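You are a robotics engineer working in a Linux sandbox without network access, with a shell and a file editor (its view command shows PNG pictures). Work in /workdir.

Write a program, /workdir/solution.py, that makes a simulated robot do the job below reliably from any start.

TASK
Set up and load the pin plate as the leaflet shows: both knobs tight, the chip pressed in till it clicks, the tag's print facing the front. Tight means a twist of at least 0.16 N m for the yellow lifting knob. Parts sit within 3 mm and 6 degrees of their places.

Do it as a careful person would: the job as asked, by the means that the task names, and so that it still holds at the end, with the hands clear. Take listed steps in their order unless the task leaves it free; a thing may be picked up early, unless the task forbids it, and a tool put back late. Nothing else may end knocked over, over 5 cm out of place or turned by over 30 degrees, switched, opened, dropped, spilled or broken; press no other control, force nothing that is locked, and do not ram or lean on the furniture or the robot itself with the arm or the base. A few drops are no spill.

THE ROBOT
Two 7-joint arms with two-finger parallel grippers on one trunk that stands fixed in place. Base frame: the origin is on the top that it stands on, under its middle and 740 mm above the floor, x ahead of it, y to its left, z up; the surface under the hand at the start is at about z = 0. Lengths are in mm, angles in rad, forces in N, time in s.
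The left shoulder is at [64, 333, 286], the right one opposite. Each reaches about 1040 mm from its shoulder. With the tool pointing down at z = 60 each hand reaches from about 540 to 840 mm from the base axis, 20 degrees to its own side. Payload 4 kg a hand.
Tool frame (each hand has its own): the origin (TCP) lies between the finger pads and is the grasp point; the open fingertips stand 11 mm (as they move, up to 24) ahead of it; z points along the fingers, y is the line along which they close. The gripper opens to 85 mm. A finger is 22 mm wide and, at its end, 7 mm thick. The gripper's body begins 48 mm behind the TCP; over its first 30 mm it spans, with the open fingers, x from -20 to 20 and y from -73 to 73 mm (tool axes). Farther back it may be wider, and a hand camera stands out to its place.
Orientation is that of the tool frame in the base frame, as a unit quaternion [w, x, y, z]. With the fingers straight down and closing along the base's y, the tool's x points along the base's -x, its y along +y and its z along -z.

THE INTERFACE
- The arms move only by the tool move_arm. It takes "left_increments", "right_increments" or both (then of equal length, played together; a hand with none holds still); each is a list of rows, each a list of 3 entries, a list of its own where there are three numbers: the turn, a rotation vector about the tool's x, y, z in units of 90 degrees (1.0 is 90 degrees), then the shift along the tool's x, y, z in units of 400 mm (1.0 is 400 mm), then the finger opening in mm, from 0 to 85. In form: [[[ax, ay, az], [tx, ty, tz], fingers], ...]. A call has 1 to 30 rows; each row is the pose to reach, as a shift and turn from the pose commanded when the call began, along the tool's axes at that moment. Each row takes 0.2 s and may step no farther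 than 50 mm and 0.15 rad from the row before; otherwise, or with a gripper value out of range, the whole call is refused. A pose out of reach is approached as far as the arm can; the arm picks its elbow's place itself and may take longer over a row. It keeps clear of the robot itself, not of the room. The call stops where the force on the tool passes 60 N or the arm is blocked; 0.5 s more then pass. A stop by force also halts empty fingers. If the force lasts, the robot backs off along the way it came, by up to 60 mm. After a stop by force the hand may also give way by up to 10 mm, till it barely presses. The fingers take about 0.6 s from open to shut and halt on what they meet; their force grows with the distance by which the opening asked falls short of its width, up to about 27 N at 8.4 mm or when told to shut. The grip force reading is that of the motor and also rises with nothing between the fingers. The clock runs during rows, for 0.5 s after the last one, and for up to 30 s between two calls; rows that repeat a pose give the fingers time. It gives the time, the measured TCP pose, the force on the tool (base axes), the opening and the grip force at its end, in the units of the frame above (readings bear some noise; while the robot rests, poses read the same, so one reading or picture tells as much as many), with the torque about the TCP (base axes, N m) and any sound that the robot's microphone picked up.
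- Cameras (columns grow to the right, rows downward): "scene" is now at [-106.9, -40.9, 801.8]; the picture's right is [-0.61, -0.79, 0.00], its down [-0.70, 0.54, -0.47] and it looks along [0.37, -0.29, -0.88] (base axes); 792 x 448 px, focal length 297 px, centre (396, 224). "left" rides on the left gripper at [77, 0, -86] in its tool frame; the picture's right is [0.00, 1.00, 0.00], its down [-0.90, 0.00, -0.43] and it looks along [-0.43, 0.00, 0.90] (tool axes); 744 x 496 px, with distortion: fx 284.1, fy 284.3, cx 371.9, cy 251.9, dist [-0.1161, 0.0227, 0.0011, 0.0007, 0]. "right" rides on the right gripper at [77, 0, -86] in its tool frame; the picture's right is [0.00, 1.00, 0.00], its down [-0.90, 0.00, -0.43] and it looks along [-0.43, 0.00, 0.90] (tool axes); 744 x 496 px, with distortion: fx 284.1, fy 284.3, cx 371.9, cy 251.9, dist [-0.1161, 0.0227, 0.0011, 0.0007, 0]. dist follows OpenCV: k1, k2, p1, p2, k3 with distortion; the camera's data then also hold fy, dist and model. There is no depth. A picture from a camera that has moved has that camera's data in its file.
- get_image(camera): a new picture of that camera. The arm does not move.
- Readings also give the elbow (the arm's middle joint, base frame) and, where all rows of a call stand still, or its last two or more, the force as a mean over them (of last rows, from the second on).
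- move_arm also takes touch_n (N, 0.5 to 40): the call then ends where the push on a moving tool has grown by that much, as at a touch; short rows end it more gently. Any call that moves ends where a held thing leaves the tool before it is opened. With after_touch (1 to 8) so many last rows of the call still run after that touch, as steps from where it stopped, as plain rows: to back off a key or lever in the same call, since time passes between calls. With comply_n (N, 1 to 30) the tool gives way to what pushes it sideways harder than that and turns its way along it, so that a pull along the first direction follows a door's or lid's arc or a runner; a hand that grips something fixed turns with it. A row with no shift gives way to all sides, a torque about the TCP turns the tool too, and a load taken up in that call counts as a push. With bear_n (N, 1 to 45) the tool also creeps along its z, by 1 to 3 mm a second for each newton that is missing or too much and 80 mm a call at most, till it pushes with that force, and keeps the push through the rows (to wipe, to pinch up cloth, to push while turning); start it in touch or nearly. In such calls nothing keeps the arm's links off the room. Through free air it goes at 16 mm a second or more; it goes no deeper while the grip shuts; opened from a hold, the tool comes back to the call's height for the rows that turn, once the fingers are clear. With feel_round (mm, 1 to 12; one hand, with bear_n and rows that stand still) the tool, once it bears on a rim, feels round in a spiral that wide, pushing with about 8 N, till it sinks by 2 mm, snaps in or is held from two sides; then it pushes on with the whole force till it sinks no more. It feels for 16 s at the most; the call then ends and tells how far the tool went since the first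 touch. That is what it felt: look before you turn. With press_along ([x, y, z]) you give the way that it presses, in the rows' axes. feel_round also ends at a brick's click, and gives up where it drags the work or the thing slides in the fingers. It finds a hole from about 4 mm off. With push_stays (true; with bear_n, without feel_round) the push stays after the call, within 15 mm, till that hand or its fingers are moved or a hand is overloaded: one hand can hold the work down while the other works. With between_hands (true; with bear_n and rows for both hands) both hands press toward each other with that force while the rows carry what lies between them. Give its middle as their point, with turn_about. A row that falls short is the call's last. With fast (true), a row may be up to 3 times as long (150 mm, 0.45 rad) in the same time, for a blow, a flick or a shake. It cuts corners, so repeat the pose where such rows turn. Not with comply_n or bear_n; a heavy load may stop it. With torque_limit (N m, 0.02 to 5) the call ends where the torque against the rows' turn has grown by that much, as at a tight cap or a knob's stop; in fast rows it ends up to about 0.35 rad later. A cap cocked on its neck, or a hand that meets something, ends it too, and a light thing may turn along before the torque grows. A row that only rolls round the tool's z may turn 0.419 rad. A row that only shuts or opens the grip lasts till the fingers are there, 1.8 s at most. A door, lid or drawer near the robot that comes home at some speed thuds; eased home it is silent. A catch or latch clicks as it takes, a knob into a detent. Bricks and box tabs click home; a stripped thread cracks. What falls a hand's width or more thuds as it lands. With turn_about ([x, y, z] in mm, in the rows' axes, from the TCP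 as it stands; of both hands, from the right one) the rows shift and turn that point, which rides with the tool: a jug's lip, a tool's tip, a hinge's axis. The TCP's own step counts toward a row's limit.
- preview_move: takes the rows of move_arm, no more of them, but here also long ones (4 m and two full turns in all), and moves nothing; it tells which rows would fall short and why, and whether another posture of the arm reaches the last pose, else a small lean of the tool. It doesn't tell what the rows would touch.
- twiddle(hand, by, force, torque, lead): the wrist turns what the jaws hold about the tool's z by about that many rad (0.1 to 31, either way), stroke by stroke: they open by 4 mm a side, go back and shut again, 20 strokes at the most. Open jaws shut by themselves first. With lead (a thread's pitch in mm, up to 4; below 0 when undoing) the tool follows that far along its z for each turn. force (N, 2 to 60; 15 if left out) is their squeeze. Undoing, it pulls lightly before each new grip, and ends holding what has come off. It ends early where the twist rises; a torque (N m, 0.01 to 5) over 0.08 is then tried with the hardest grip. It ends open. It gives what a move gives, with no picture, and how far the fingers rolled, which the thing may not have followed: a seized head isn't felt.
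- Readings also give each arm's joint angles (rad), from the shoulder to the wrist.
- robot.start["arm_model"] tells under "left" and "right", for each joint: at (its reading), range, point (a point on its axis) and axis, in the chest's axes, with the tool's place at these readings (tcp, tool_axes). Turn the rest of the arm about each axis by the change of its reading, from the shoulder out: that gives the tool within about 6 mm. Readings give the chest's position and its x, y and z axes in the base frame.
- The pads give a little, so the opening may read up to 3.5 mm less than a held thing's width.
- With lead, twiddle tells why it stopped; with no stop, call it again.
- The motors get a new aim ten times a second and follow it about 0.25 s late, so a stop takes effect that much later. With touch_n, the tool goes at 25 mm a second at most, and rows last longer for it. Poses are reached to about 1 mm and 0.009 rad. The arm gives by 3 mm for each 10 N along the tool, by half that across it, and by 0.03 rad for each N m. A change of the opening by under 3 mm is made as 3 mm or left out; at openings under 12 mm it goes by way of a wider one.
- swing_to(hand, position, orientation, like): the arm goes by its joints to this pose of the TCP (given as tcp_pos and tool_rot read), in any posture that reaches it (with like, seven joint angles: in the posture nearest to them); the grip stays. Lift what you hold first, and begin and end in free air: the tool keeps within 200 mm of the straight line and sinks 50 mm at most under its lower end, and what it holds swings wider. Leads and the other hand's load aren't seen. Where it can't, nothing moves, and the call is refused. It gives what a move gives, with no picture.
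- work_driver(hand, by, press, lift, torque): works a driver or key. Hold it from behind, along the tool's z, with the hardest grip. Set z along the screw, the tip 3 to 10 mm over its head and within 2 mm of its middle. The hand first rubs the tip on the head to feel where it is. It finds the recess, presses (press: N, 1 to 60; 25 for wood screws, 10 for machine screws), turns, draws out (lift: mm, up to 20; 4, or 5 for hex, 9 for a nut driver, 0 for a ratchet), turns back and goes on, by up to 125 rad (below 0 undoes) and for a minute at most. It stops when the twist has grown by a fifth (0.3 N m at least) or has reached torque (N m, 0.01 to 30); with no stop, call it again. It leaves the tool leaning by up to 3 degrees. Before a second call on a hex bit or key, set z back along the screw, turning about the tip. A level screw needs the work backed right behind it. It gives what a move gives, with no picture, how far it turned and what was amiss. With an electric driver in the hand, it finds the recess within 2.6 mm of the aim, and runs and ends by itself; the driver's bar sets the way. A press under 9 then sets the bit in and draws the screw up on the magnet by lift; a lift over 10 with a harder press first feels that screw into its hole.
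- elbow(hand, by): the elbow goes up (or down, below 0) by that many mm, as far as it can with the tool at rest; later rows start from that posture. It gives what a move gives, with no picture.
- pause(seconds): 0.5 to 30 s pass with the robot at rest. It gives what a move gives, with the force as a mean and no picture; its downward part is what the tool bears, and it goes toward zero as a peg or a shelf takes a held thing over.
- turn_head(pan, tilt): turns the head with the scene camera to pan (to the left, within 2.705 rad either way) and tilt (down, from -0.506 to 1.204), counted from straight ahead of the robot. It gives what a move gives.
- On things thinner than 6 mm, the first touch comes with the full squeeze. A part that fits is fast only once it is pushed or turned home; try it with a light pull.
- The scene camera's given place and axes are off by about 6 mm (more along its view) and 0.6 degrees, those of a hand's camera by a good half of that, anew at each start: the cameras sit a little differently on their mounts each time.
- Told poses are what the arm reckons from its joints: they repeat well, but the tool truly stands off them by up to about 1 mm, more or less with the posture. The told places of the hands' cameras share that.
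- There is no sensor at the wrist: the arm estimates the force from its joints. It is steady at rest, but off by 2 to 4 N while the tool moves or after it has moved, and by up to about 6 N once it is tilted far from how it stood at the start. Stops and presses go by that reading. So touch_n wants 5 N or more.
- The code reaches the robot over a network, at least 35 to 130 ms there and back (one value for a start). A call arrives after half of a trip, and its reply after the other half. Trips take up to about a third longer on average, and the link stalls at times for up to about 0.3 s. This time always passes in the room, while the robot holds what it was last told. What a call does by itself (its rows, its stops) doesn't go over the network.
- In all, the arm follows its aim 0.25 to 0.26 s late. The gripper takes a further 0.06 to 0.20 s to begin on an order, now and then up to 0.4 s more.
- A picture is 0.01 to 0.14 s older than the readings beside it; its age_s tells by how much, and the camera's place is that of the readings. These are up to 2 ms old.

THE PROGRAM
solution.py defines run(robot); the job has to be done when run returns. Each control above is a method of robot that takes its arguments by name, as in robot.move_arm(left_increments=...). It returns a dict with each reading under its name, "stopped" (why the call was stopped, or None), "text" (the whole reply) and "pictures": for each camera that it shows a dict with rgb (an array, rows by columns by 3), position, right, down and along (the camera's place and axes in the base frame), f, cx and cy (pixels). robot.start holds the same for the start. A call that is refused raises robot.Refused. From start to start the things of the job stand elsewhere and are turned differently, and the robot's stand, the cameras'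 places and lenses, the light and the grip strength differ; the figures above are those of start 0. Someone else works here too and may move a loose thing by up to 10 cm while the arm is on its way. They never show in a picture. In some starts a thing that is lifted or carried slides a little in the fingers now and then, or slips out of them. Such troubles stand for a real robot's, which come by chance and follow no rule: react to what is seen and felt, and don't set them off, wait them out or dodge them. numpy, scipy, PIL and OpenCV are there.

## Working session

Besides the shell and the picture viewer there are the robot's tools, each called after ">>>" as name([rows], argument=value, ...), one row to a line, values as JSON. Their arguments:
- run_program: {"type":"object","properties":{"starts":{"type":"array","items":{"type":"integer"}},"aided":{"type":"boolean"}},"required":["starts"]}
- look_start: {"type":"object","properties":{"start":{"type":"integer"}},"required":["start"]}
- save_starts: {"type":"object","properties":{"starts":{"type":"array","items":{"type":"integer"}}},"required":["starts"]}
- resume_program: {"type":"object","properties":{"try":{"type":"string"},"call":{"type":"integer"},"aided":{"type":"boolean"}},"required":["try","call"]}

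Start 0 reads:
clock: 0.0
left_tcp_pos: [451.8, -84.6, 276.0]
left_tool_rot: [0.0, 0.0, 1.0, 0.0]
left_contact_force: [0.0, 0.0, 0.0]
left_ft_torque: [0.0, 0.0, 0.0]
left_opening: 85.1
left_gripper_force: 0.1
left_joint angles: [0.888, 0.66, 0.162, 1.018, -0.099, 1.471, 2.393]
left_elbow: [227.9, 133.0, 618.0]
right_tcp_pos: [167.2, -662.5, 320.1]
right_tool_rot: [0.0, 0.0, 1.0, 0.0]
right_contact_force: [0.0, 0.0, 0.0]
right_ft_torque: [0.0, 0.0, 0.0]
right_opening: 85.1
right_gripper_force: 0.1
right_joint angles: [-1.016, 0.099, 0.278, 1.714, -0.028, 1.332, -1.845]
right_elbow: [78.1, -370.0, 704.0]
chest position: [0.0, -0.0, 285.8]
chest axes: [[1.0, 0.0, 0.0], [0.0, 1.0, 0.0], [0.0, 0.0, 1.0]]
head pan, tilt: [-0.656, 1.084]
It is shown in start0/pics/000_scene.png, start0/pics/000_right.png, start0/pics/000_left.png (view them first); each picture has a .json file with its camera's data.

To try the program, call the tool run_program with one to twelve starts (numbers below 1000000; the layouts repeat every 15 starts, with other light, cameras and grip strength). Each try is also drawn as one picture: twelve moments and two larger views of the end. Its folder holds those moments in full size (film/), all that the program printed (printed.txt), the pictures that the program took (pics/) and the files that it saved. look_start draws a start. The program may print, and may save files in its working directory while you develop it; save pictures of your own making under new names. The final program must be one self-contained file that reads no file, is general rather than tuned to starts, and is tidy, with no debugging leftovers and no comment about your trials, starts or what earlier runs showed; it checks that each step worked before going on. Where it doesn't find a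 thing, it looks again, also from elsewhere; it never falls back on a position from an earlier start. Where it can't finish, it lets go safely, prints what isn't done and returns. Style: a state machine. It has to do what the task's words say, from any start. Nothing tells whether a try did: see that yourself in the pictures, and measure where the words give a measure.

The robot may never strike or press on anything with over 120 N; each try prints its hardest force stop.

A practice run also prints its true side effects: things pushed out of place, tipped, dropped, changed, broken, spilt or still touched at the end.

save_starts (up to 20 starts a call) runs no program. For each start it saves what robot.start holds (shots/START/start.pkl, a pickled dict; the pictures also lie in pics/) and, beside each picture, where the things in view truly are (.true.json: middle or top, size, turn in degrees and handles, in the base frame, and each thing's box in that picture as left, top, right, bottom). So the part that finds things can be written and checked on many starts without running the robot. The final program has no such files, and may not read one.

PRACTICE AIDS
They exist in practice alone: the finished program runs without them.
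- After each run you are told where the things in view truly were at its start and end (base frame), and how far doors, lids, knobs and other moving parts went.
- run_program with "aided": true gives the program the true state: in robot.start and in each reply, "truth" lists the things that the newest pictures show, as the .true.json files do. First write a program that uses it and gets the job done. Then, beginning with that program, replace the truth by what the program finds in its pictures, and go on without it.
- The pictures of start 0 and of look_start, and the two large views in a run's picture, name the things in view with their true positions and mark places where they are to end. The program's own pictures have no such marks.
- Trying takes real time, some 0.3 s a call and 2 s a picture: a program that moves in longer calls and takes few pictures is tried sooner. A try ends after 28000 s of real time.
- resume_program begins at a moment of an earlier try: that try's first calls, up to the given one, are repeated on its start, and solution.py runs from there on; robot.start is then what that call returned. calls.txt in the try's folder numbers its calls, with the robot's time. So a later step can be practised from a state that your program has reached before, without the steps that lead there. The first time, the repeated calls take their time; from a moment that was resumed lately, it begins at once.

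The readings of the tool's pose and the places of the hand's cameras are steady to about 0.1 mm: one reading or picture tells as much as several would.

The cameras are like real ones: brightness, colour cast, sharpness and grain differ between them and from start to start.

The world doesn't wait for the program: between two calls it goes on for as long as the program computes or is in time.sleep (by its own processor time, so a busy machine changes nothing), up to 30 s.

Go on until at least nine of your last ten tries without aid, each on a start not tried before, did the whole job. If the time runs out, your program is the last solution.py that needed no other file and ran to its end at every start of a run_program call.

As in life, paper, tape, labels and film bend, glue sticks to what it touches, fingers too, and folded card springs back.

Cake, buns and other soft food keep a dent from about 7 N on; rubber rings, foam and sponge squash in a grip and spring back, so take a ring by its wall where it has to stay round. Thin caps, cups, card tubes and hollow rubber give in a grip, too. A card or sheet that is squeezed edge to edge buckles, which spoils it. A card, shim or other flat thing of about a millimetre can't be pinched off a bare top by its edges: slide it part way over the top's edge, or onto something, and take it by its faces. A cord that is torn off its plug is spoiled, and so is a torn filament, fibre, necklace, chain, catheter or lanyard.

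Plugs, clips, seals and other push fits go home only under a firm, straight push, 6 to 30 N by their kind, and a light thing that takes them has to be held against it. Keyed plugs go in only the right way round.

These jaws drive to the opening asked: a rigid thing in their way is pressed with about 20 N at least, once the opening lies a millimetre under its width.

```bash
cd /workdir; ls -laR . | head -50; cat start0/pics/*.json
```

```text
.:
total 16
drwxr-xr-x  4 agent agent 4096 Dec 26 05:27 .
drwxr-xr-x 22 root  root  4096 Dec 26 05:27 ..
drwxr-xr-x  2 agent agent 4096 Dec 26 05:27 pics
drwxr-xr-x  3 agent agent 4096 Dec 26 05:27 start0

./pics:
total 8
drwxr-xr-x 2 agent agent 4096 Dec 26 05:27 .
drwxr-xr-x 4 agent agent 4096 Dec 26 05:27 ..

./start0:
total 12
drwxr-xr-x 3 agent agent 4096 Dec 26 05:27 .
drwxr-xr-x 4 agent agent 4096 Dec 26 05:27 ..
drwxr-xr-x 2 agent agent 4096 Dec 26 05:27 pics

./start0/pics:
total 1404
drwxr-xr-x 2 agent agent   4096 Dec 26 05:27 .
drwxr-xr-x 3 agent agent   4096 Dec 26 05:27 ..
-rw-r--r-- 1 agent agent    266 Jan  1  1970 000_left.json
-rw-r--r-- 1 agent agent 382365 Jan  1  1970 000_left.png
-rw-r--r-- 1 agent agent    270 Jan  1  1970 000_right.json
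-rw-r--r-- 1 agent agent 448939 Jan  1  1970 000_right.png
-rw-r--r-- 1 agent agent    196 Jan  1  1970 000_scene.json
-rw-r--r-- 1 agent agent 580982 Jan  1  1970 000_scene.png
{"position": [375.3, -84.1, 362.1], "right": [-0.0017, 1.0, 0.0007], "down": [0.9028, 0.0013, 0.43], "along": [0.43, 0.0013, -0.9028], "f": 284.1, "cx": 371.9, "cy": 251.9, "fy": 284.3, "dist": [-0.1161, 0.0227, 0.0011, 0.0007, 0], "model": "radial", "age_s": 0.021}{"position": [90.6, -661.5, 406.4], "right": [-0.0011, 1.0, 0.0003], "down": [0.9026, 0.0009, 0.4305], "along": [0.4305, 0.0006, -0.9026], "f": 284.1, "cx": 371.9, "cy": 251.9, "fy": 284.3, "dist": [-0.1161, 0.0227, 0.0011, 0.0007, 0], "model": "radial", "age_s": 0.035}{"position": [-106.9, -40.9, 801.8], "right": [-0.6108, -0.7918, 0.0], "down": [-0.6995, 0.5396, -0.4685], "along": [0.371, -0.2861, -0.8835], "f": 297.2, "cx": 396.0, "cy": 224.0, "age_s": 0.025}
```

View /workdir/start0/pics/000_scene.png

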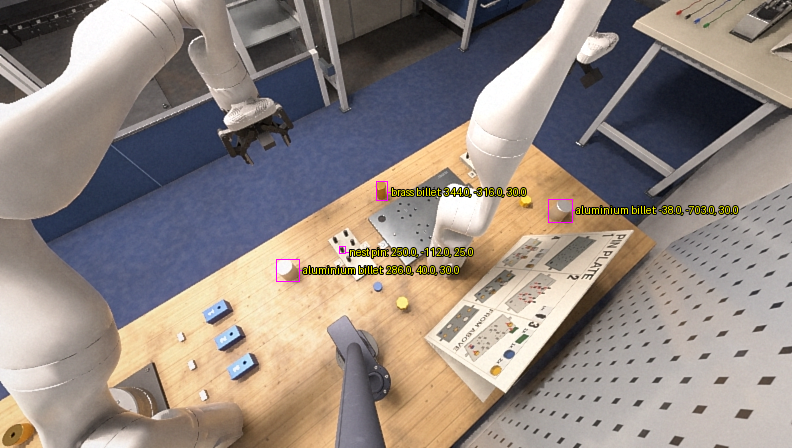

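View /workdir/start0/pics/000_right.png

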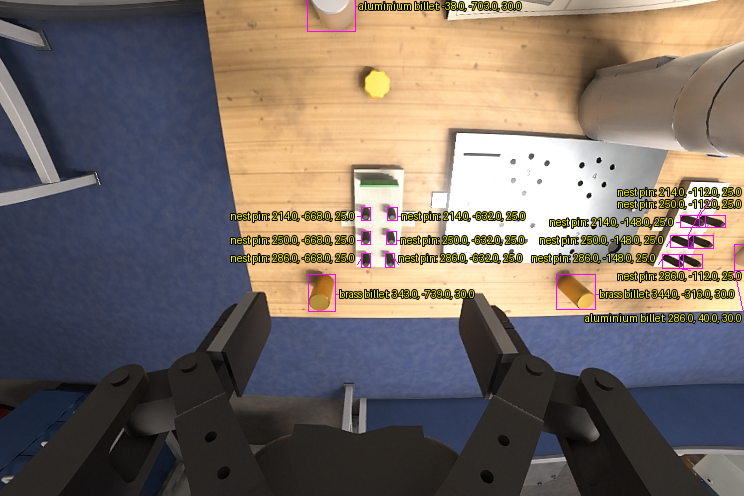

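View /workdir/start0/pics/000_left.png

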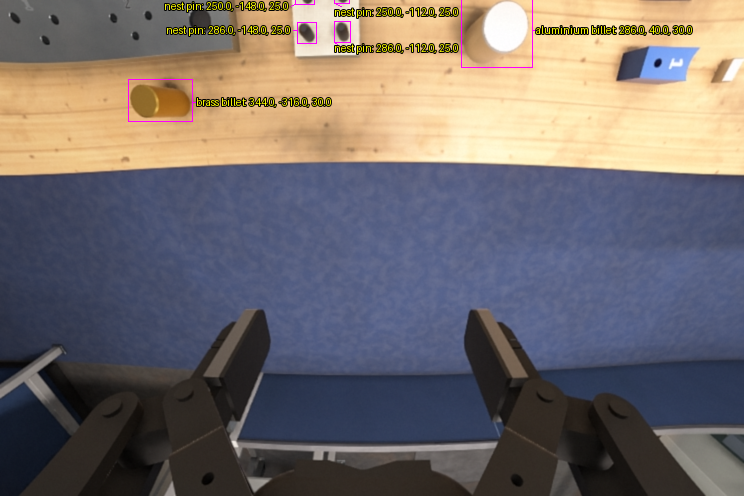

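>>> save_starts(starts=[0,1,2,3,4,5,6,7,8,9,10,11,12,13,14])

```text
shots/0: start.pkl, pics/000_scene.true.json, pics/000_right.true.json, pics/000_left.true.json
shots/1: start.pkl, pics/000_scene.true.json, pics/000_right.true.json, pics/000_left.true.json
shots/2: start.pkl, pics/000_scene.true.json, pics/000_right.true.json, pics/000_left.true.json
shots/3: start.pkl, pics/000_scene.true.json, pics/000_right.true.json, pics/000_left.true.json
shots/4: start.pkl, pics/000_scene.true.json, pics/000_right.true.json, pics/000_left.true.json
shots/5: start.pkl, pics/000_scene.true.json, pics/000_right.true.json, pics/000_left.true.json
shots/6: start.pkl, pics/000_scene.true.json, pics/000_right.true.json, pics/000_left.true.json
shots/7: start.pkl, pics/000_scene.true.json, pics/000_right.true.json, pics/000_left.true.json
shots/8: start.pkl, pics/000_scene.true.json, pics/000_right.true.json, pics/000_left.true.json
shots/9: start.pkl, pics/000_scene.true.json, pics/000_right.true.json, pics/000_left.true.json
shots/10: start.pkl, pics/000_scene.true.json, pics/000_right.true.json, pics/000_left.true.json
shots/11: start.pkl, pics/000_scene.true.json, pics/000_right.true.json, pics/000_left.true.json
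shots/12: start.pkl, pics/000_scene.true.json, pics/000_right.true.json, pics/000_left.true.json
shots/13: start.pkl, pics/000_scene.true.json, pics/000_right.true.json, pics/000_left.true.json
shots/14: start.pkl, pics/000_scene.true.json, pics/000_right.true.json, pics/000_left.true.json
```

```bash
cd /workdir; python3 -c "
from PIL import Image
im=Image.open('start0/pics/000_scene.png'); print(im.size)
im.crop((410,210,650,420)).resize((1440,1260),Image.LANCZOS).save('pics/leaf0.png')
"; nproc; free -g; python3 -c "import cv2,scipy,numpy;print(cv2.__version__,scipy.__version__,numpy.__version__)"; pip list 2>/dev/null
```

```text
(792, 448)
2
               total        used        free      shared  buff/cache   available
Mem:               3           0           3           0           0           3
Swap:              0           0           0
4.12.0 1.16.1 2.3.5
```

```bash
cd /workdir; cat shots/0/pics/*.true.json | head -150; python3 -c "
import pickle
d=pickle.load(open('shots/0/start.pkl','rb'))
for k,v in d.items():
    if k=='pictures':
        for c,p in v.items(): print(c,{a:(b if a!='rgb' else b.shape) for a,b in p.items()})
    else: print(k,v)
"
```

```text
{"time_s": 0.0, "things": [{"name": "nest pin", "centre": [286.0, -668.0, 25.0], "size": [12.0, 12.0, 42.0], "yaw": 90.0, "tilt": 0, "foot_top_z": [4.0, 46.0]}, {"name": "nest pin", "centre": [286.0, -632.0, 25.0], "size": [12.0, 12.0, 42.0], "yaw": 90.0, "tilt": 0, "foot_top_z": [4.0, 46.0]}, {"name": "nest pin", "centre": [250.0, -668.0, 25.0], "size": [12.0, 12.0, 42.0], "yaw": 90.0, "tilt": 0, "foot_top_z": [4.0, 46.0]}, {"name": "nest pin", "centre": [286.0, -148.0, 25.0], "size": [12.0, 12.0, 42.0], "yaw": 90.0, "tilt": 0, "foot_top_z": [4.0, 46.0], "box": [297, 22, 316, 43]}, {"name": "nest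 pin", "centre": [286.0, -112.0, 25.0], "size": [12.0, 12.0, 42.0], "yaw": 90.0, "tilt": 0, "foot_top_z": [4.0, 46.0], "box": [334, 21, 350, 42]}, {"name": "nest pin", "centre": [250.0, -148.0, 25.0], "size": [12.0, 12.0, 42.0], "yaw": 90.0, "tilt": 0, "foot_top_z": [4.0, 46.0], "box": [295, -15, 314, 4]}, {"name": "nest pin", "centre": [250.0, -632.0, 25.0], "size": [12.0, 12.0, 42.0], "yaw": 90.0, "tilt": 0, "foot_top_z": [4.0, 46.0]}, {"name": "nest pin", "centre": [214.0, -668.0, 25.0], "size": [12.0, 12.0, 42.0], "yaw": 90.0, "tilt": 0, "foot_top_z": [4.0, 46.0]}, {"name": "nest pin", "centre": [214.0, -632.0, 25.0], "size": [12.0, 12.0, 42.0], "yaw": 90.0, "tilt": 0, "foot_top_z": [4.0, 46.0]}, {"name": "nest pin", "centre": [250.0, -112.0, 25.0], "size": [12.0, 12.0, 42.0], "yaw": 90.0, "tilt": 0, "foot_top_z": [4.0, 46.0], "box": [334, -16, 349, 3]}, {"name": "nest pin", "centre": [214.0, -148.0, 25.0], "size": [12.0, 12.0, 42.0], "yaw": 90.0, "tilt": 0, "foot_top_z": [4.0, 46.0]}, {"name": "nest pin", "centre": [214.0, -112.0, 25.0], "size": [12.0, 12.0, 42.0], "yaw": 90.0, "tilt": 0, "foot_top_z": [4.0, 46.0]}, {"name": "brass billet", "centre": [343.0, -739.0, 30.0], "size": [32.0, 32.0, 60.0], "yaw": 109.0, "tilt": 0, "foot_top_z": [0.0, 60.0]}, {"name": "aluminium billet", "centre": [286.0, 40.0, 30.0], "size": [44.0, 44.0, 60.0], "yaw": -28.0, "tilt": 0, "foot_top_z": [0.0, 60.0], "box": [461, -3, 532, 67]}, {"name": "aluminium billet", "centre": [-38.0, -703.0, 30.0], "size": [44.0, 44.0, 60.0], "yaw": 36.0, "tilt": 0, "foot_top_z": [0.0, 60.0]}, {"name": "brass billet", "centre": [344.0, -316.0, 30.0], "size": [32.0, 32.0, 60.0], "yaw": 36.0, "tilt": 0, "foot_top_z": [0.0, 60.0], "box": [128, 79, 192, 121]}]}{"time_s": 0.0, "things": [{"name": "nest pin",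 "centre": [286.0, -668.0, 25.0], "size": [12.0, 12.0, 42.0], "yaw": 90.0, "tilt": 0, "foot_top_z": [4.0, 46.0], "box": [361, 253, 370, 267]}, {"name": "nest pin", "centre": [286.0, -632.0, 25.0], "size": [12.0, 12.0, 42.0], "yaw": 90.0, "tilt": 0, "foot_top_z": [4.0, 46.0], "box": [385, 253, 394, 267]}, {"name": "nest pin", "centre": [250.0, -668.0, 25.0], "size": [12.0, 12.0, 42.0], "yaw": 90.0, "tilt": 0, "foot_top_z": [4.0, 46.0], "box": [361, 231, 370, 244]}, {"name": "nest pin", "centre": [286.0, -148.0, 25.0], "size": [12.0, 12.0, 42.0], "yaw": 90.0, "tilt": 0, "foot_top_z": [4.0, 46.0], "box": [662, 254, 683, 268]}, {"name": "nest pin", "centre": [286.0, -112.0, 25.0], "size": [12.0, 12.0, 42.0], "yaw": 90.0, "tilt": 0, "foot_top_z": [4.0, 46.0], "box": [679, 254, 702, 268]}, {"name": "nest pin", "centre": [250.0, -148.0, 25.0], "size": [12.0, 12.0, 42.0], "yaw": 90.0, "tilt": 0, "foot_top_z": [4.0, 46.0], "box": [670, 235, 693, 247]}, {"name": "nest pin", "centre": [250.0, -632.0, 25.0], "size": [12.0, 12.0, 42.0], "yaw": 90.0, "tilt": 0, "foot_top_z": [4.0, 46.0], "box": [386, 231, 396, 244]}, {"name": "nest pin", "centre": [214.0, -668.0, 25.0], "size": [12.0, 12.0, 42.0], "yaw": 90.0, "tilt": 0, "foot_top_z": [4.0, 46.0], "box": [361, 207, 370, 220]}, {"name": "nest pin", "centre": [214.0, -632.0, 25.0], "size": [12.0, 12.0, 42.0], "yaw": 90.0, "tilt": 0, "foot_top_z": [4.0, 46.0], "box": [387, 207, 397, 220]}, {"name": "nest pin", "centre": [250.0, -112.0, 25.0], "size": [12.0, 12.0, 42.0], "yaw": 90.0, "tilt": 0, "foot_top_z": [4.0, 46.0], "box": [688, 235, 713, 248]}, {"name": "nest pin", "centre": [214.0, -148.0, 25.0], "size": [12.0, 12.0, 42.0], "yaw": 90.0, "tilt": 0, "foot_top_z": [4.0, 46.0], "box": [680, 215, 705, 227]}, {"name": "nest pin", "centre":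 [214.0, -112.0, 25.0], "size": [12.0, 12.0, 42.0], "yaw": 90.0, "tilt": 0, "foot_top_z": [4.0, 46.0], "box": [699, 215, 725, 227]}, {"name": "brass billet", "centre": [343.0, -739.0, 30.0], "size": [32.0, 32.0, 60.0], "yaw": 109.0, "tilt": 0, "foot_top_z": [0.0, 60.0], "box": [308, 274, 335, 311]}, {"name": "aluminium billet", "centre": [286.0, 40.0, 30.0], "size": [44.0, 44.0, 60.0], "yaw": -28.0, "tilt": 0, "foot_top_z": [0.0, 60.0], "box": [734, 244, 753, 270]}, {"name": "aluminium billet", "centre": [-38.0, -703.0, 30.0], "size": [44.0, 44.0, 60.0], "yaw": 36.0, "tilt": 0, "foot_top_z": [0.0, 60.0], "box": [307, -16, 355, 31]}, {"name": "brass billet", "centre": [344.0, -316.0, 30.0], "size": [32.0, 32.0, 60.0], "yaw": 36.0, "tilt": 0, "foot_top_z": [0.0, 60.0], "box": [556, 274, 595, 309]}]}{"time_s": 0.0, "things": [{"name": "nest pin", "centre": [286.0, -668.0, 25.0], "size": [12.0, 12.0, 42.0], "yaw": 90.0, "tilt": 0, "foot_top_z": [4.0, 46.0]}, {"name": "nest pin", "centre": [286.0, -632.0, 25.0], "size": [12.0, 12.0, 42.0], "yaw": 90.0, "tilt": 0, "foot_top_z": [4.0, 46.0]}, {"name": "nest pin", "centre": [250.0, -668.0, 25.0], "size": [12.0, 12.0, 42.0], "yaw": 90.0, "tilt": 0, "foot_top_z": [4.0, 46.0]}, {"name": "nest pin", "centre": [286.0, -148.0, 25.0], "size": [12.0, 12.0, 42.0], "yaw": 90.0, "tilt": 0, "foot_top_z": [4.0, 46.0]}, {"name": "nest pin", "centre": [286.0, -112.0, 25.0], "size": [12.0, 12.0, 42.0], "yaw": 90.0, "tilt": 0, "foot_top_z": [4.0, 46.0]}, {"name": "nest pin", "centre": [250.0, -148.0, 25.0], "size": [12.0, 12.0, 42.0], "yaw": 90.0, "tilt": 0, "foot_top_z": [4.0, 46.0]}, {"name": "nest pin", "centre": [250.0, -632.0, 25.0], "size": [12.0, 12.0, 42.0], "yaw": 90.0, "tilt": 0, "foot_top_z": [4.0, 46.0]}, {"name": "nest pin", "centre":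 [214.0, -668.0, 25.0], "size": [12.0, 12.0, 42.0], "yaw": 90.0, "tilt": 0, "foot_top_z": [4.0, 46.0]}, {"name": "nest pin", "centre": [214.0, -632.0, 25.0], "size": [12.0, 12.0, 42.0], "yaw": 90.0, "tilt": 0, "foot_top_z": [4.0, 46.0]}, {"name": "nest pin", "centre": [250.0, -112.0, 25.0], "size": [12.0, 12.0, 42.0], "yaw": 90.0, "tilt": 0, "foot_top_z": [4.0, 46.0], "box": [339, 246, 345, 253]}, {"name": "nest pin", "centre": [214.0, -148.0, 25.0], "size": [12.0, 12.0, 42.0], "yaw": 90.0, "tilt": 0, "foot_top_z": [4.0, 46.0]}, {"name": "nest pin", "centre": [214.0, -112.0, 25.0], "size": [12.0, 12.0, 42.0], "yaw": 90.0, "tilt": 0, "foot_top_z": [4.0, 46.0]}, {"name": "brass billet", "centre": [343.0, -739.0, 30.0], "size": [32.0, 32.0, 60.0], "yaw": 109.0, "tilt": 0, "foot_top_z": [0.0, 60.0]}, {"name": "aluminium billet", "centre": [286.0, 40.0, 30.0], "size": [44.0, 44.0, 60.0], "yaw": -28.0, "tilt": 0, "foot_top_z": [0.0, 60.0], "box": [276, 259, 299, 281]}, {"name": "aluminium billet", "centre": [-38.0, -703.0, 30.0], "size": [44.0, 44.0, 60.0], "yaw": 36.0, "tilt": 0, "foot_top_z": [0.0, 60.0], "box": [548, 199, 572, 222]}, {"name": "brass billet", "centre": [344.0, -316.0, 30.0], "size": [32.0, 32.0, 60.0], "yaw": 36.0, "tilt": 0, "foot_top_z": [0.0, 60.0], "box": [376, 181, 387, 200]}]}stopped None
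text clock: 0.0
left_tcp_pos: [451.8, -84.6, 276.0]
left_tool_rot: [0.0, 0.0, 1.0, 0.0]
left_contact_force: [0.0, 0.0, 0.0]
left_ft_torque: [0.0, 0.0, 0.0]
left_opening: 85.1
left_gripper_force: 0.1
left_joint angles: [0.888, 0.66, 0.162, 1.018, -0.099, 1.471, 2.393]
left_elbow: [227.9, 133.0, 618.0]
right_tcp_pos: [167.2, -662.5, 320.1]
right_tool_rot: [0.0, 0.0, 1.0, 0.0]
right_contact_force: [0.0, 0.0, 0.0]
right_ft_torque: [0.0, 0.0, 0.0]
right_opening: 85.1
right_gripper_force: 0.1
right_joint angles: [-1.016, 0.099, 0.278, 1.714, -0.028, 1.332, -1.845]
right_elbow: [78.1, -370.0, 704.0]
chest position: [0.0, -0.0, 285.8]
chest axes: [[1.0, 0.0, 0.0], [0.0, 1.0, 0.0], [0.0, 0.0, 1.0]]
head pan, tilt: [-0.656, 1.084]
clock 0.0
left_tcp_pos [451.8, -84.6, 276.0]
left_tool_rot [0.0, 0.0, 1.0, 0.0]
left_contact_force [0.0, 0.0, 0.0]
left_ft_torque [0.0, 0.0, 0.0]
left_opening 85.1
left_gripper_force 0.1
left_joint angles [0.888, 0.66, 0.162, 1.018, -0.099, 1.471, 2.393]
left_elbow [227.9, 133.0, 618.0]
right_tcp_pos [167.2, -662.5, 320.1]
right_tool_rot [0.0, 0.0, 1.0, 0.0]
right_contact_force [0.0, 0.0, 0.0]
right_ft_torque [0.0, 0.0, 0.0]
right_opening 85.1
right_gripper_force 0.1
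right_joint angles [-1.016, 0.099, 0.278, 1.714, -0.028, 1.332, -1.845]
right_elbow [78.1, -370.0, 704.0]
chest position [0.0, -0.0, 285.8]
chest axes [[1.0, 0.0, 0.0], [0.0, 1.0, 0.0], [0.0, 0.0, 1.0]]
head pan, tilt [-0.656, 1.084]
scene {'position': array([-106.9,  -40.9,  801.8]), 'right': array([-0.6108, -0.7918,  0.    ]), 'down': array([-0.6995,  0.5396, -0.4685]), 'along': array([ 0.371 , -0.2861, -0.8835]), 'f': 297.2, 'cx': 396.0, 'cy': 224.0, 'age_s': 0.025, 'rgb': (448, 792, 3)}
right {'position': array([  90.6, -661.5,  406.4]), 'right': array([-1.1e-03,  1.0e+00,  3.0e-04]), 'down': array([9.026e-01, 9.000e-04, 4.305e-01]), 'along': array([ 4.305e-01,  6.000e-04, -9.026e-01]), 'f': 284.1, 'cx': 371.9, 'cy': 251.9, 'fy': 284.3, 'dist': array([-0.1161,  0.0227,  0.0011,  0.0007,  0.    ]), 'model': 'radial', 'age_s': 0.035, 'rgb': (496, 744, 3)}
left {'position': array([375.3, -84.1, 362.1]), 'right': array([-1.7e-03,  1.0e+00,  7.0e-04]), 'down': array([0.9028, 0.0013, 0.43  ]), 'along': array([ 0.43  ,  0.0013, -0.9028]), 'f': 284.1, 'cx': 371.9, 'cy': 251.9, 'fy': 284.3, 'dist': array([-0.1161,  0.0227,  0.0011,  0.0007,  0.    ]), 'model': 'radial', 'age_s': 0.021, 'rgb': (496, 744, 3)}
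arm_model {'left': {'at': [0.88767, 0.65991, 0.16284, 1.01823, -0.09983, 1.47131, 2.39232], 'range': [[-3.05433, 3.05433], [-2.19911, 2.19911], [-3.05433, 3.05433], [0.03491, 2.53073], [-3.05433, 3.05433], [-2.04204, 2.04204], [-3.05433, 3.05433]], 'point': [[60.0, 330.0, -128.3], [64.2, 333.4, 0.0], [150.5, 237.4, 166.3], [227.6, 132.8, 331.8], [375.2, -12.9, 310.3], [452.3, -84.8, 299.7], [452.1, -84.8, 132.3]], 'axis': [[0.0, 0.0, -1.0], [0.7756, 0.6313, 0.0], [0.3869, -0.4754, 0.7901], [0.6844, 0.7223, 0.0994], [0.7291, -0.6771, -0.1002], [0.6805, 0.7328, 0.0002], [-0.0005, 0.0008, -1.0]], 'slides': [False, False, False, False, False, False, False], 'tcp': [452.0, -84.7, -9.8], 'tool_axes': [[-1.0, -0.0008, 0.0005], [-0.0008, 1.0, 0.0008], [-0.0005, 0.0008, -1.0]]}, 'right': {'at': [-1.01526, 0.10018, 0.27681, 1.71374, -0.02827, 1.33169, -1.84411], 'range': [[-3.05433, 3.05433], [-2.19911, 2.19911], [-3.05433, 3.05433], [0.03491, 2.53073], [-3.05433, 3.05433], [-2.04204, 2.04204], [-3.05433, 3.05433]], 'point': [[60.0, -330.0, -128.3], [55.4, -332.8, 0.0], [61.1, -354.1, 209.4], [78.3, -370.2, 418.5], [139.1, -563.4, 369.0], [167.1, -662.4, 343.9], [167.3, -662.4, 176.4]], 'axis': [[0.0, 0.0, 1.0], [0.8496, 0.5275, 0.0], [-0.0527, 0.0849, -0.995], [0.9607, 0.2764, -0.0273], [-0.2624, 0.9354, 0.2369], [0.9629, 0.27, 0.0001], [-0.0001, -0.0001, 1.0]], 'slides': [False, False, False, False, False, False, False], 'tcp': [167.3, -662.4, 34.4], 'tool_axes': [[-1.0, -0.0002, -0.0001], [-0.0002, 1.0, 0.0001], [0.0001, 0.0001, -1.0]]}}
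```

View /workdir/pics/leaf0.png

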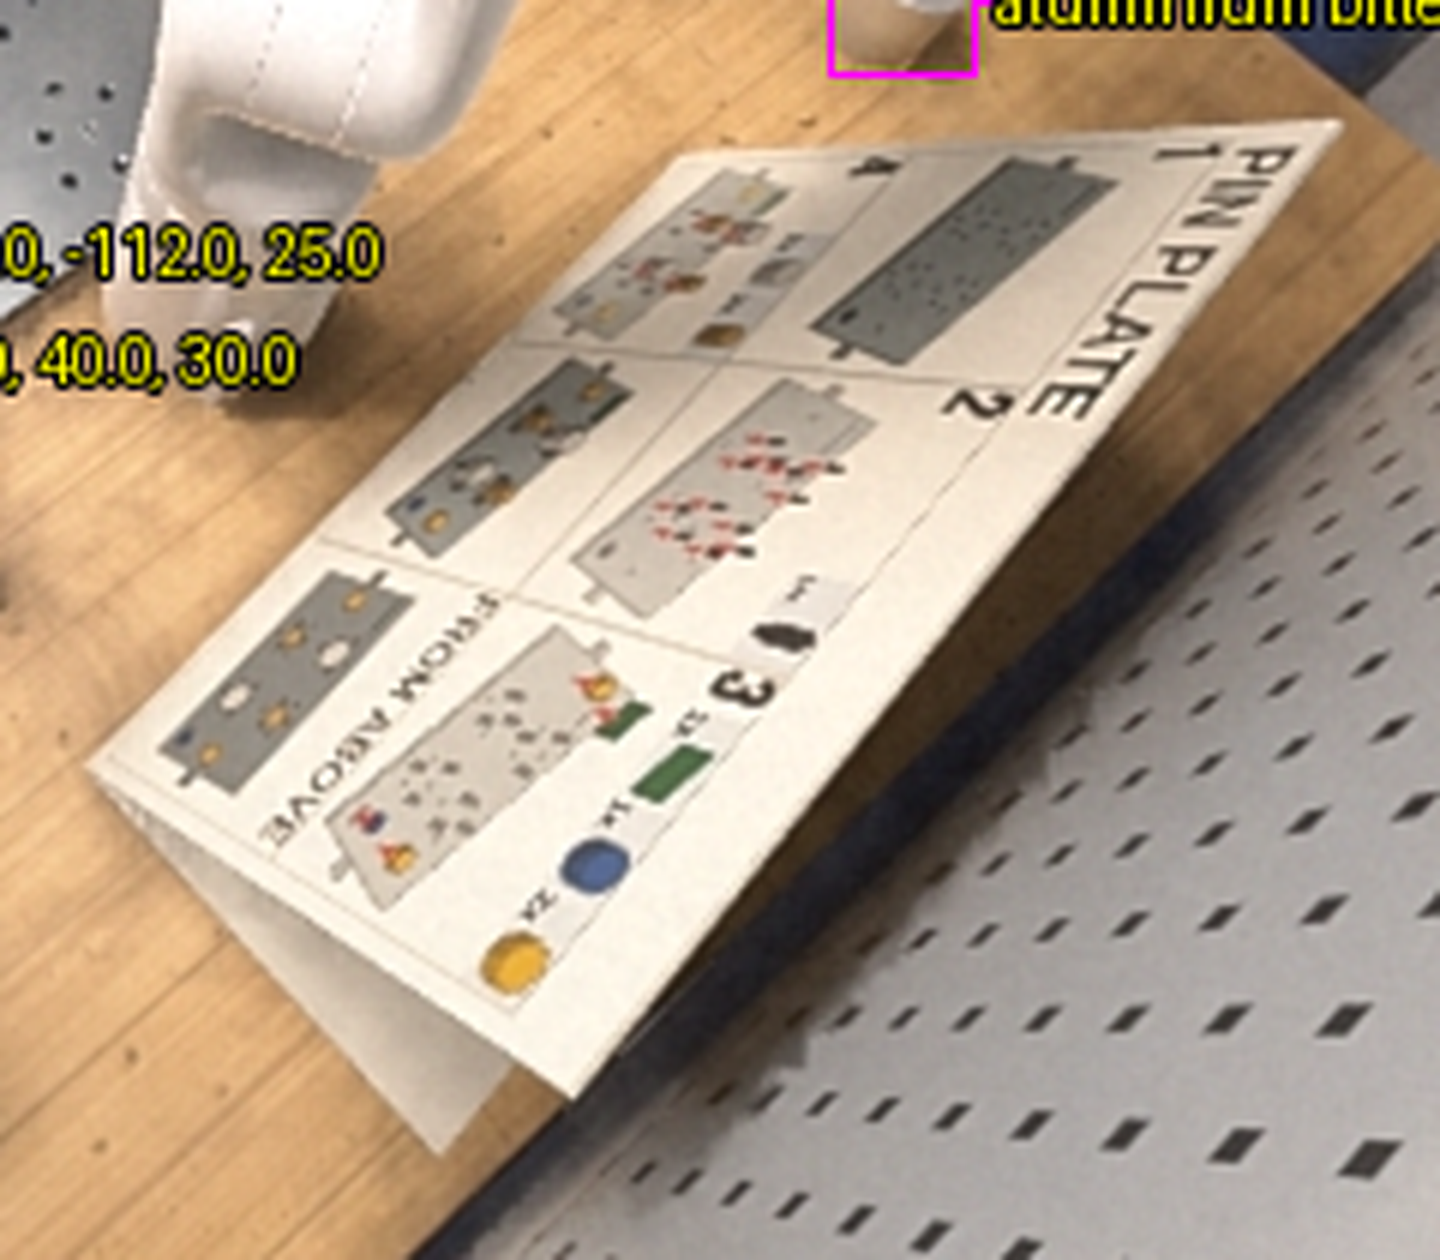

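```bash
cd /workdir; ls shots/1 shots/1/pics; python3 -c "
import pickle,numpy as np
from PIL import Image
for g in range(3):
    W=Image.new('RGB',(792*2,448*3))
    for k in range(5):
        s=g*5+k
        d=pickle.load(open(f'shots/{s}/start.pkl','rb'))
        W.paste(Image.fromarray(d['pictures']['scene']['rgb']),((k%2)*792,(k//2)*448))
        print(s,d['left_tcp_pos'],d['right_tcp_pos'],d['head pan, tilt'],d['pictures']['scene']['position'],d['chest position'], d['left_tool_rot'], d['right_tool_rot'])
    W.save(f'pics/sc{g}.png')
"
```

```text
shots/1:
pics
start.pkl

shots/1/pics:
000_left.json
000_left.png
000_left.true.json
000_right.json
000_right.png
000_right.true.json
000_scene.json
000_scene.png
000_scene.true.json
0 [451.8, -84.6, 276.0] [167.2, -662.5, 320.1] [-0.656, 1.084] [-106.9  -40.9  801.8] [0.0, -0.0, 285.8] [0.0, 0.0, 1.0, 0.0] [0.0, 0.0, 1.0, 0.0]
1 [542.9, -28.1, 320.6] [62.4, -676.7, 333.0] [-1.114, 1.066] [-129.9  -61.2  803. ] [0.1, 0.1, 285.8] [0.0, 0.0, 1.0, 0.0] [0.0, 0.0, 1.0, -0.001]
2 [543.3, -3.8, 337.8] [377.3, -579.5, 330.8] [-0.887, 1.079] [-116.8  -52.9  800.2] [-0.1, 0.0, 286.0] [0.0, 0.0, 1.0, 0.0] [0.001, 0.0, 1.0, 0.001]
3 [541.8, -43.7, 295.3] [206.2, -780.9, 290.6] [-0.607, 1.101] [-106.1  -37.4  800.6] [0.1, 0.1, 285.8] [0.0, 0.0, 1.0, 0.0] [0.0, -0.001, 1.0, -0.001]
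4 [542.5, -14.9, 326.6] [62.2, -677.1, 316.5] [-0.66, 1.114] [-108.8  -39.7  799.8] [-0.1, -0.1, 285.8] [-0.001, 0.001, 1.0, 0.0] [0.0, 0.001, 1.0, 0.0]
5 [543.1, -7.1, 311.2] [207.6, -781.8, 252.0] [-1.052, 1.112] [-127.9  -56.4  800. ] [0.0, 0.1, 285.9] [0.0, 0.001, 1.0, 0.0] [0.0, 0.0, 1.0, 0.0]
6 [541.0, -50.2, 319.1] [209.1, -781.7, 302.3] [-0.778, 1.035] [-109.8  -49.5  805.2] [0.0, 0.1, 285.8] [0.0, 0.0, 1.0, 0.0] [0.001, 0.0, 1.0, -0.001]
7 [540.7, -52.7, 310.2] [69.0, -805.2, 308.5] [-1.038, 1.063] [-125.3  -58.9  803.1] [0.0, -0.0, 285.8] [0.0, 0.0, 1.0, 0.0] [0.0, 0.0, 1.0, 0.0]
8 [542.0, -38.9, 345.8] [65.1, -801.6, 300.3] [-1.059, 1.044] [-125.9  -60.9  804.5] [0.1, -0.1, 285.9] [0.0, 0.0, 1.0, -0.001] [0.001, 0.002, 1.0, 0.0]
9 [375.0, -31.0, 352.0] [62.2, -677.1, 318.4] [-0.84, 1.124] [-117.3  -47.6  799.1] [-0.0, 0.0, 285.8] [0.0, 0.0, 1.0, 0.0] [0.0, 0.0, 1.0, 0.0]
10 [373.2, -47.9, 269.8] [209.4, -781.6, 289.9] [-0.951, 1.166] [-124.8  -49.4  796.5] [-0.0, -0.2, 285.9] [0.001, 0.001, 1.0, -0.001] [0.0, 0.0, 1.0, 0.0]
11 [375.3, -25.0, 277.2] [208.3, -781.7, 278.7] [-0.803, 0.916] [-105.7  -56.2  813.9] [0.0, -0.0, 285.9] [-0.001, 0.001, 1.0, 0.0] [0.0, 0.0, 1.0, 0.0]
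12 [542.7, -30.4, 342.1] [208.6, -781.6, 305.5] [-0.979, 1.119] [-124.1  -53.4  799.4] [-0.0, 0.0, 285.7] [0.0, -0.001, 1.0, 0.0] [0.0, 0.0, 1.0, 0.0]
13 [542.9, -28.4, 315.9] [205.6, -781.1, 286.1] [-0.681, 1.086] [-108.1  -42.1  801.8] [0.1, 0.2, 285.7] [0.0, 0.0, 1.0, 0.0] [0.0, 0.0, 1.0, 0.0]
14 [375.0, -32.0, 246.5] [69.7, -805.6, 311.4] [-1.141, 1.201] [-135.8  -52.7  794.5] [0.0, 0.1, 285.7] [0.0, 0.0, 1.0, 0.0] [0.0, 0.0, 1.0, 0.0]
```

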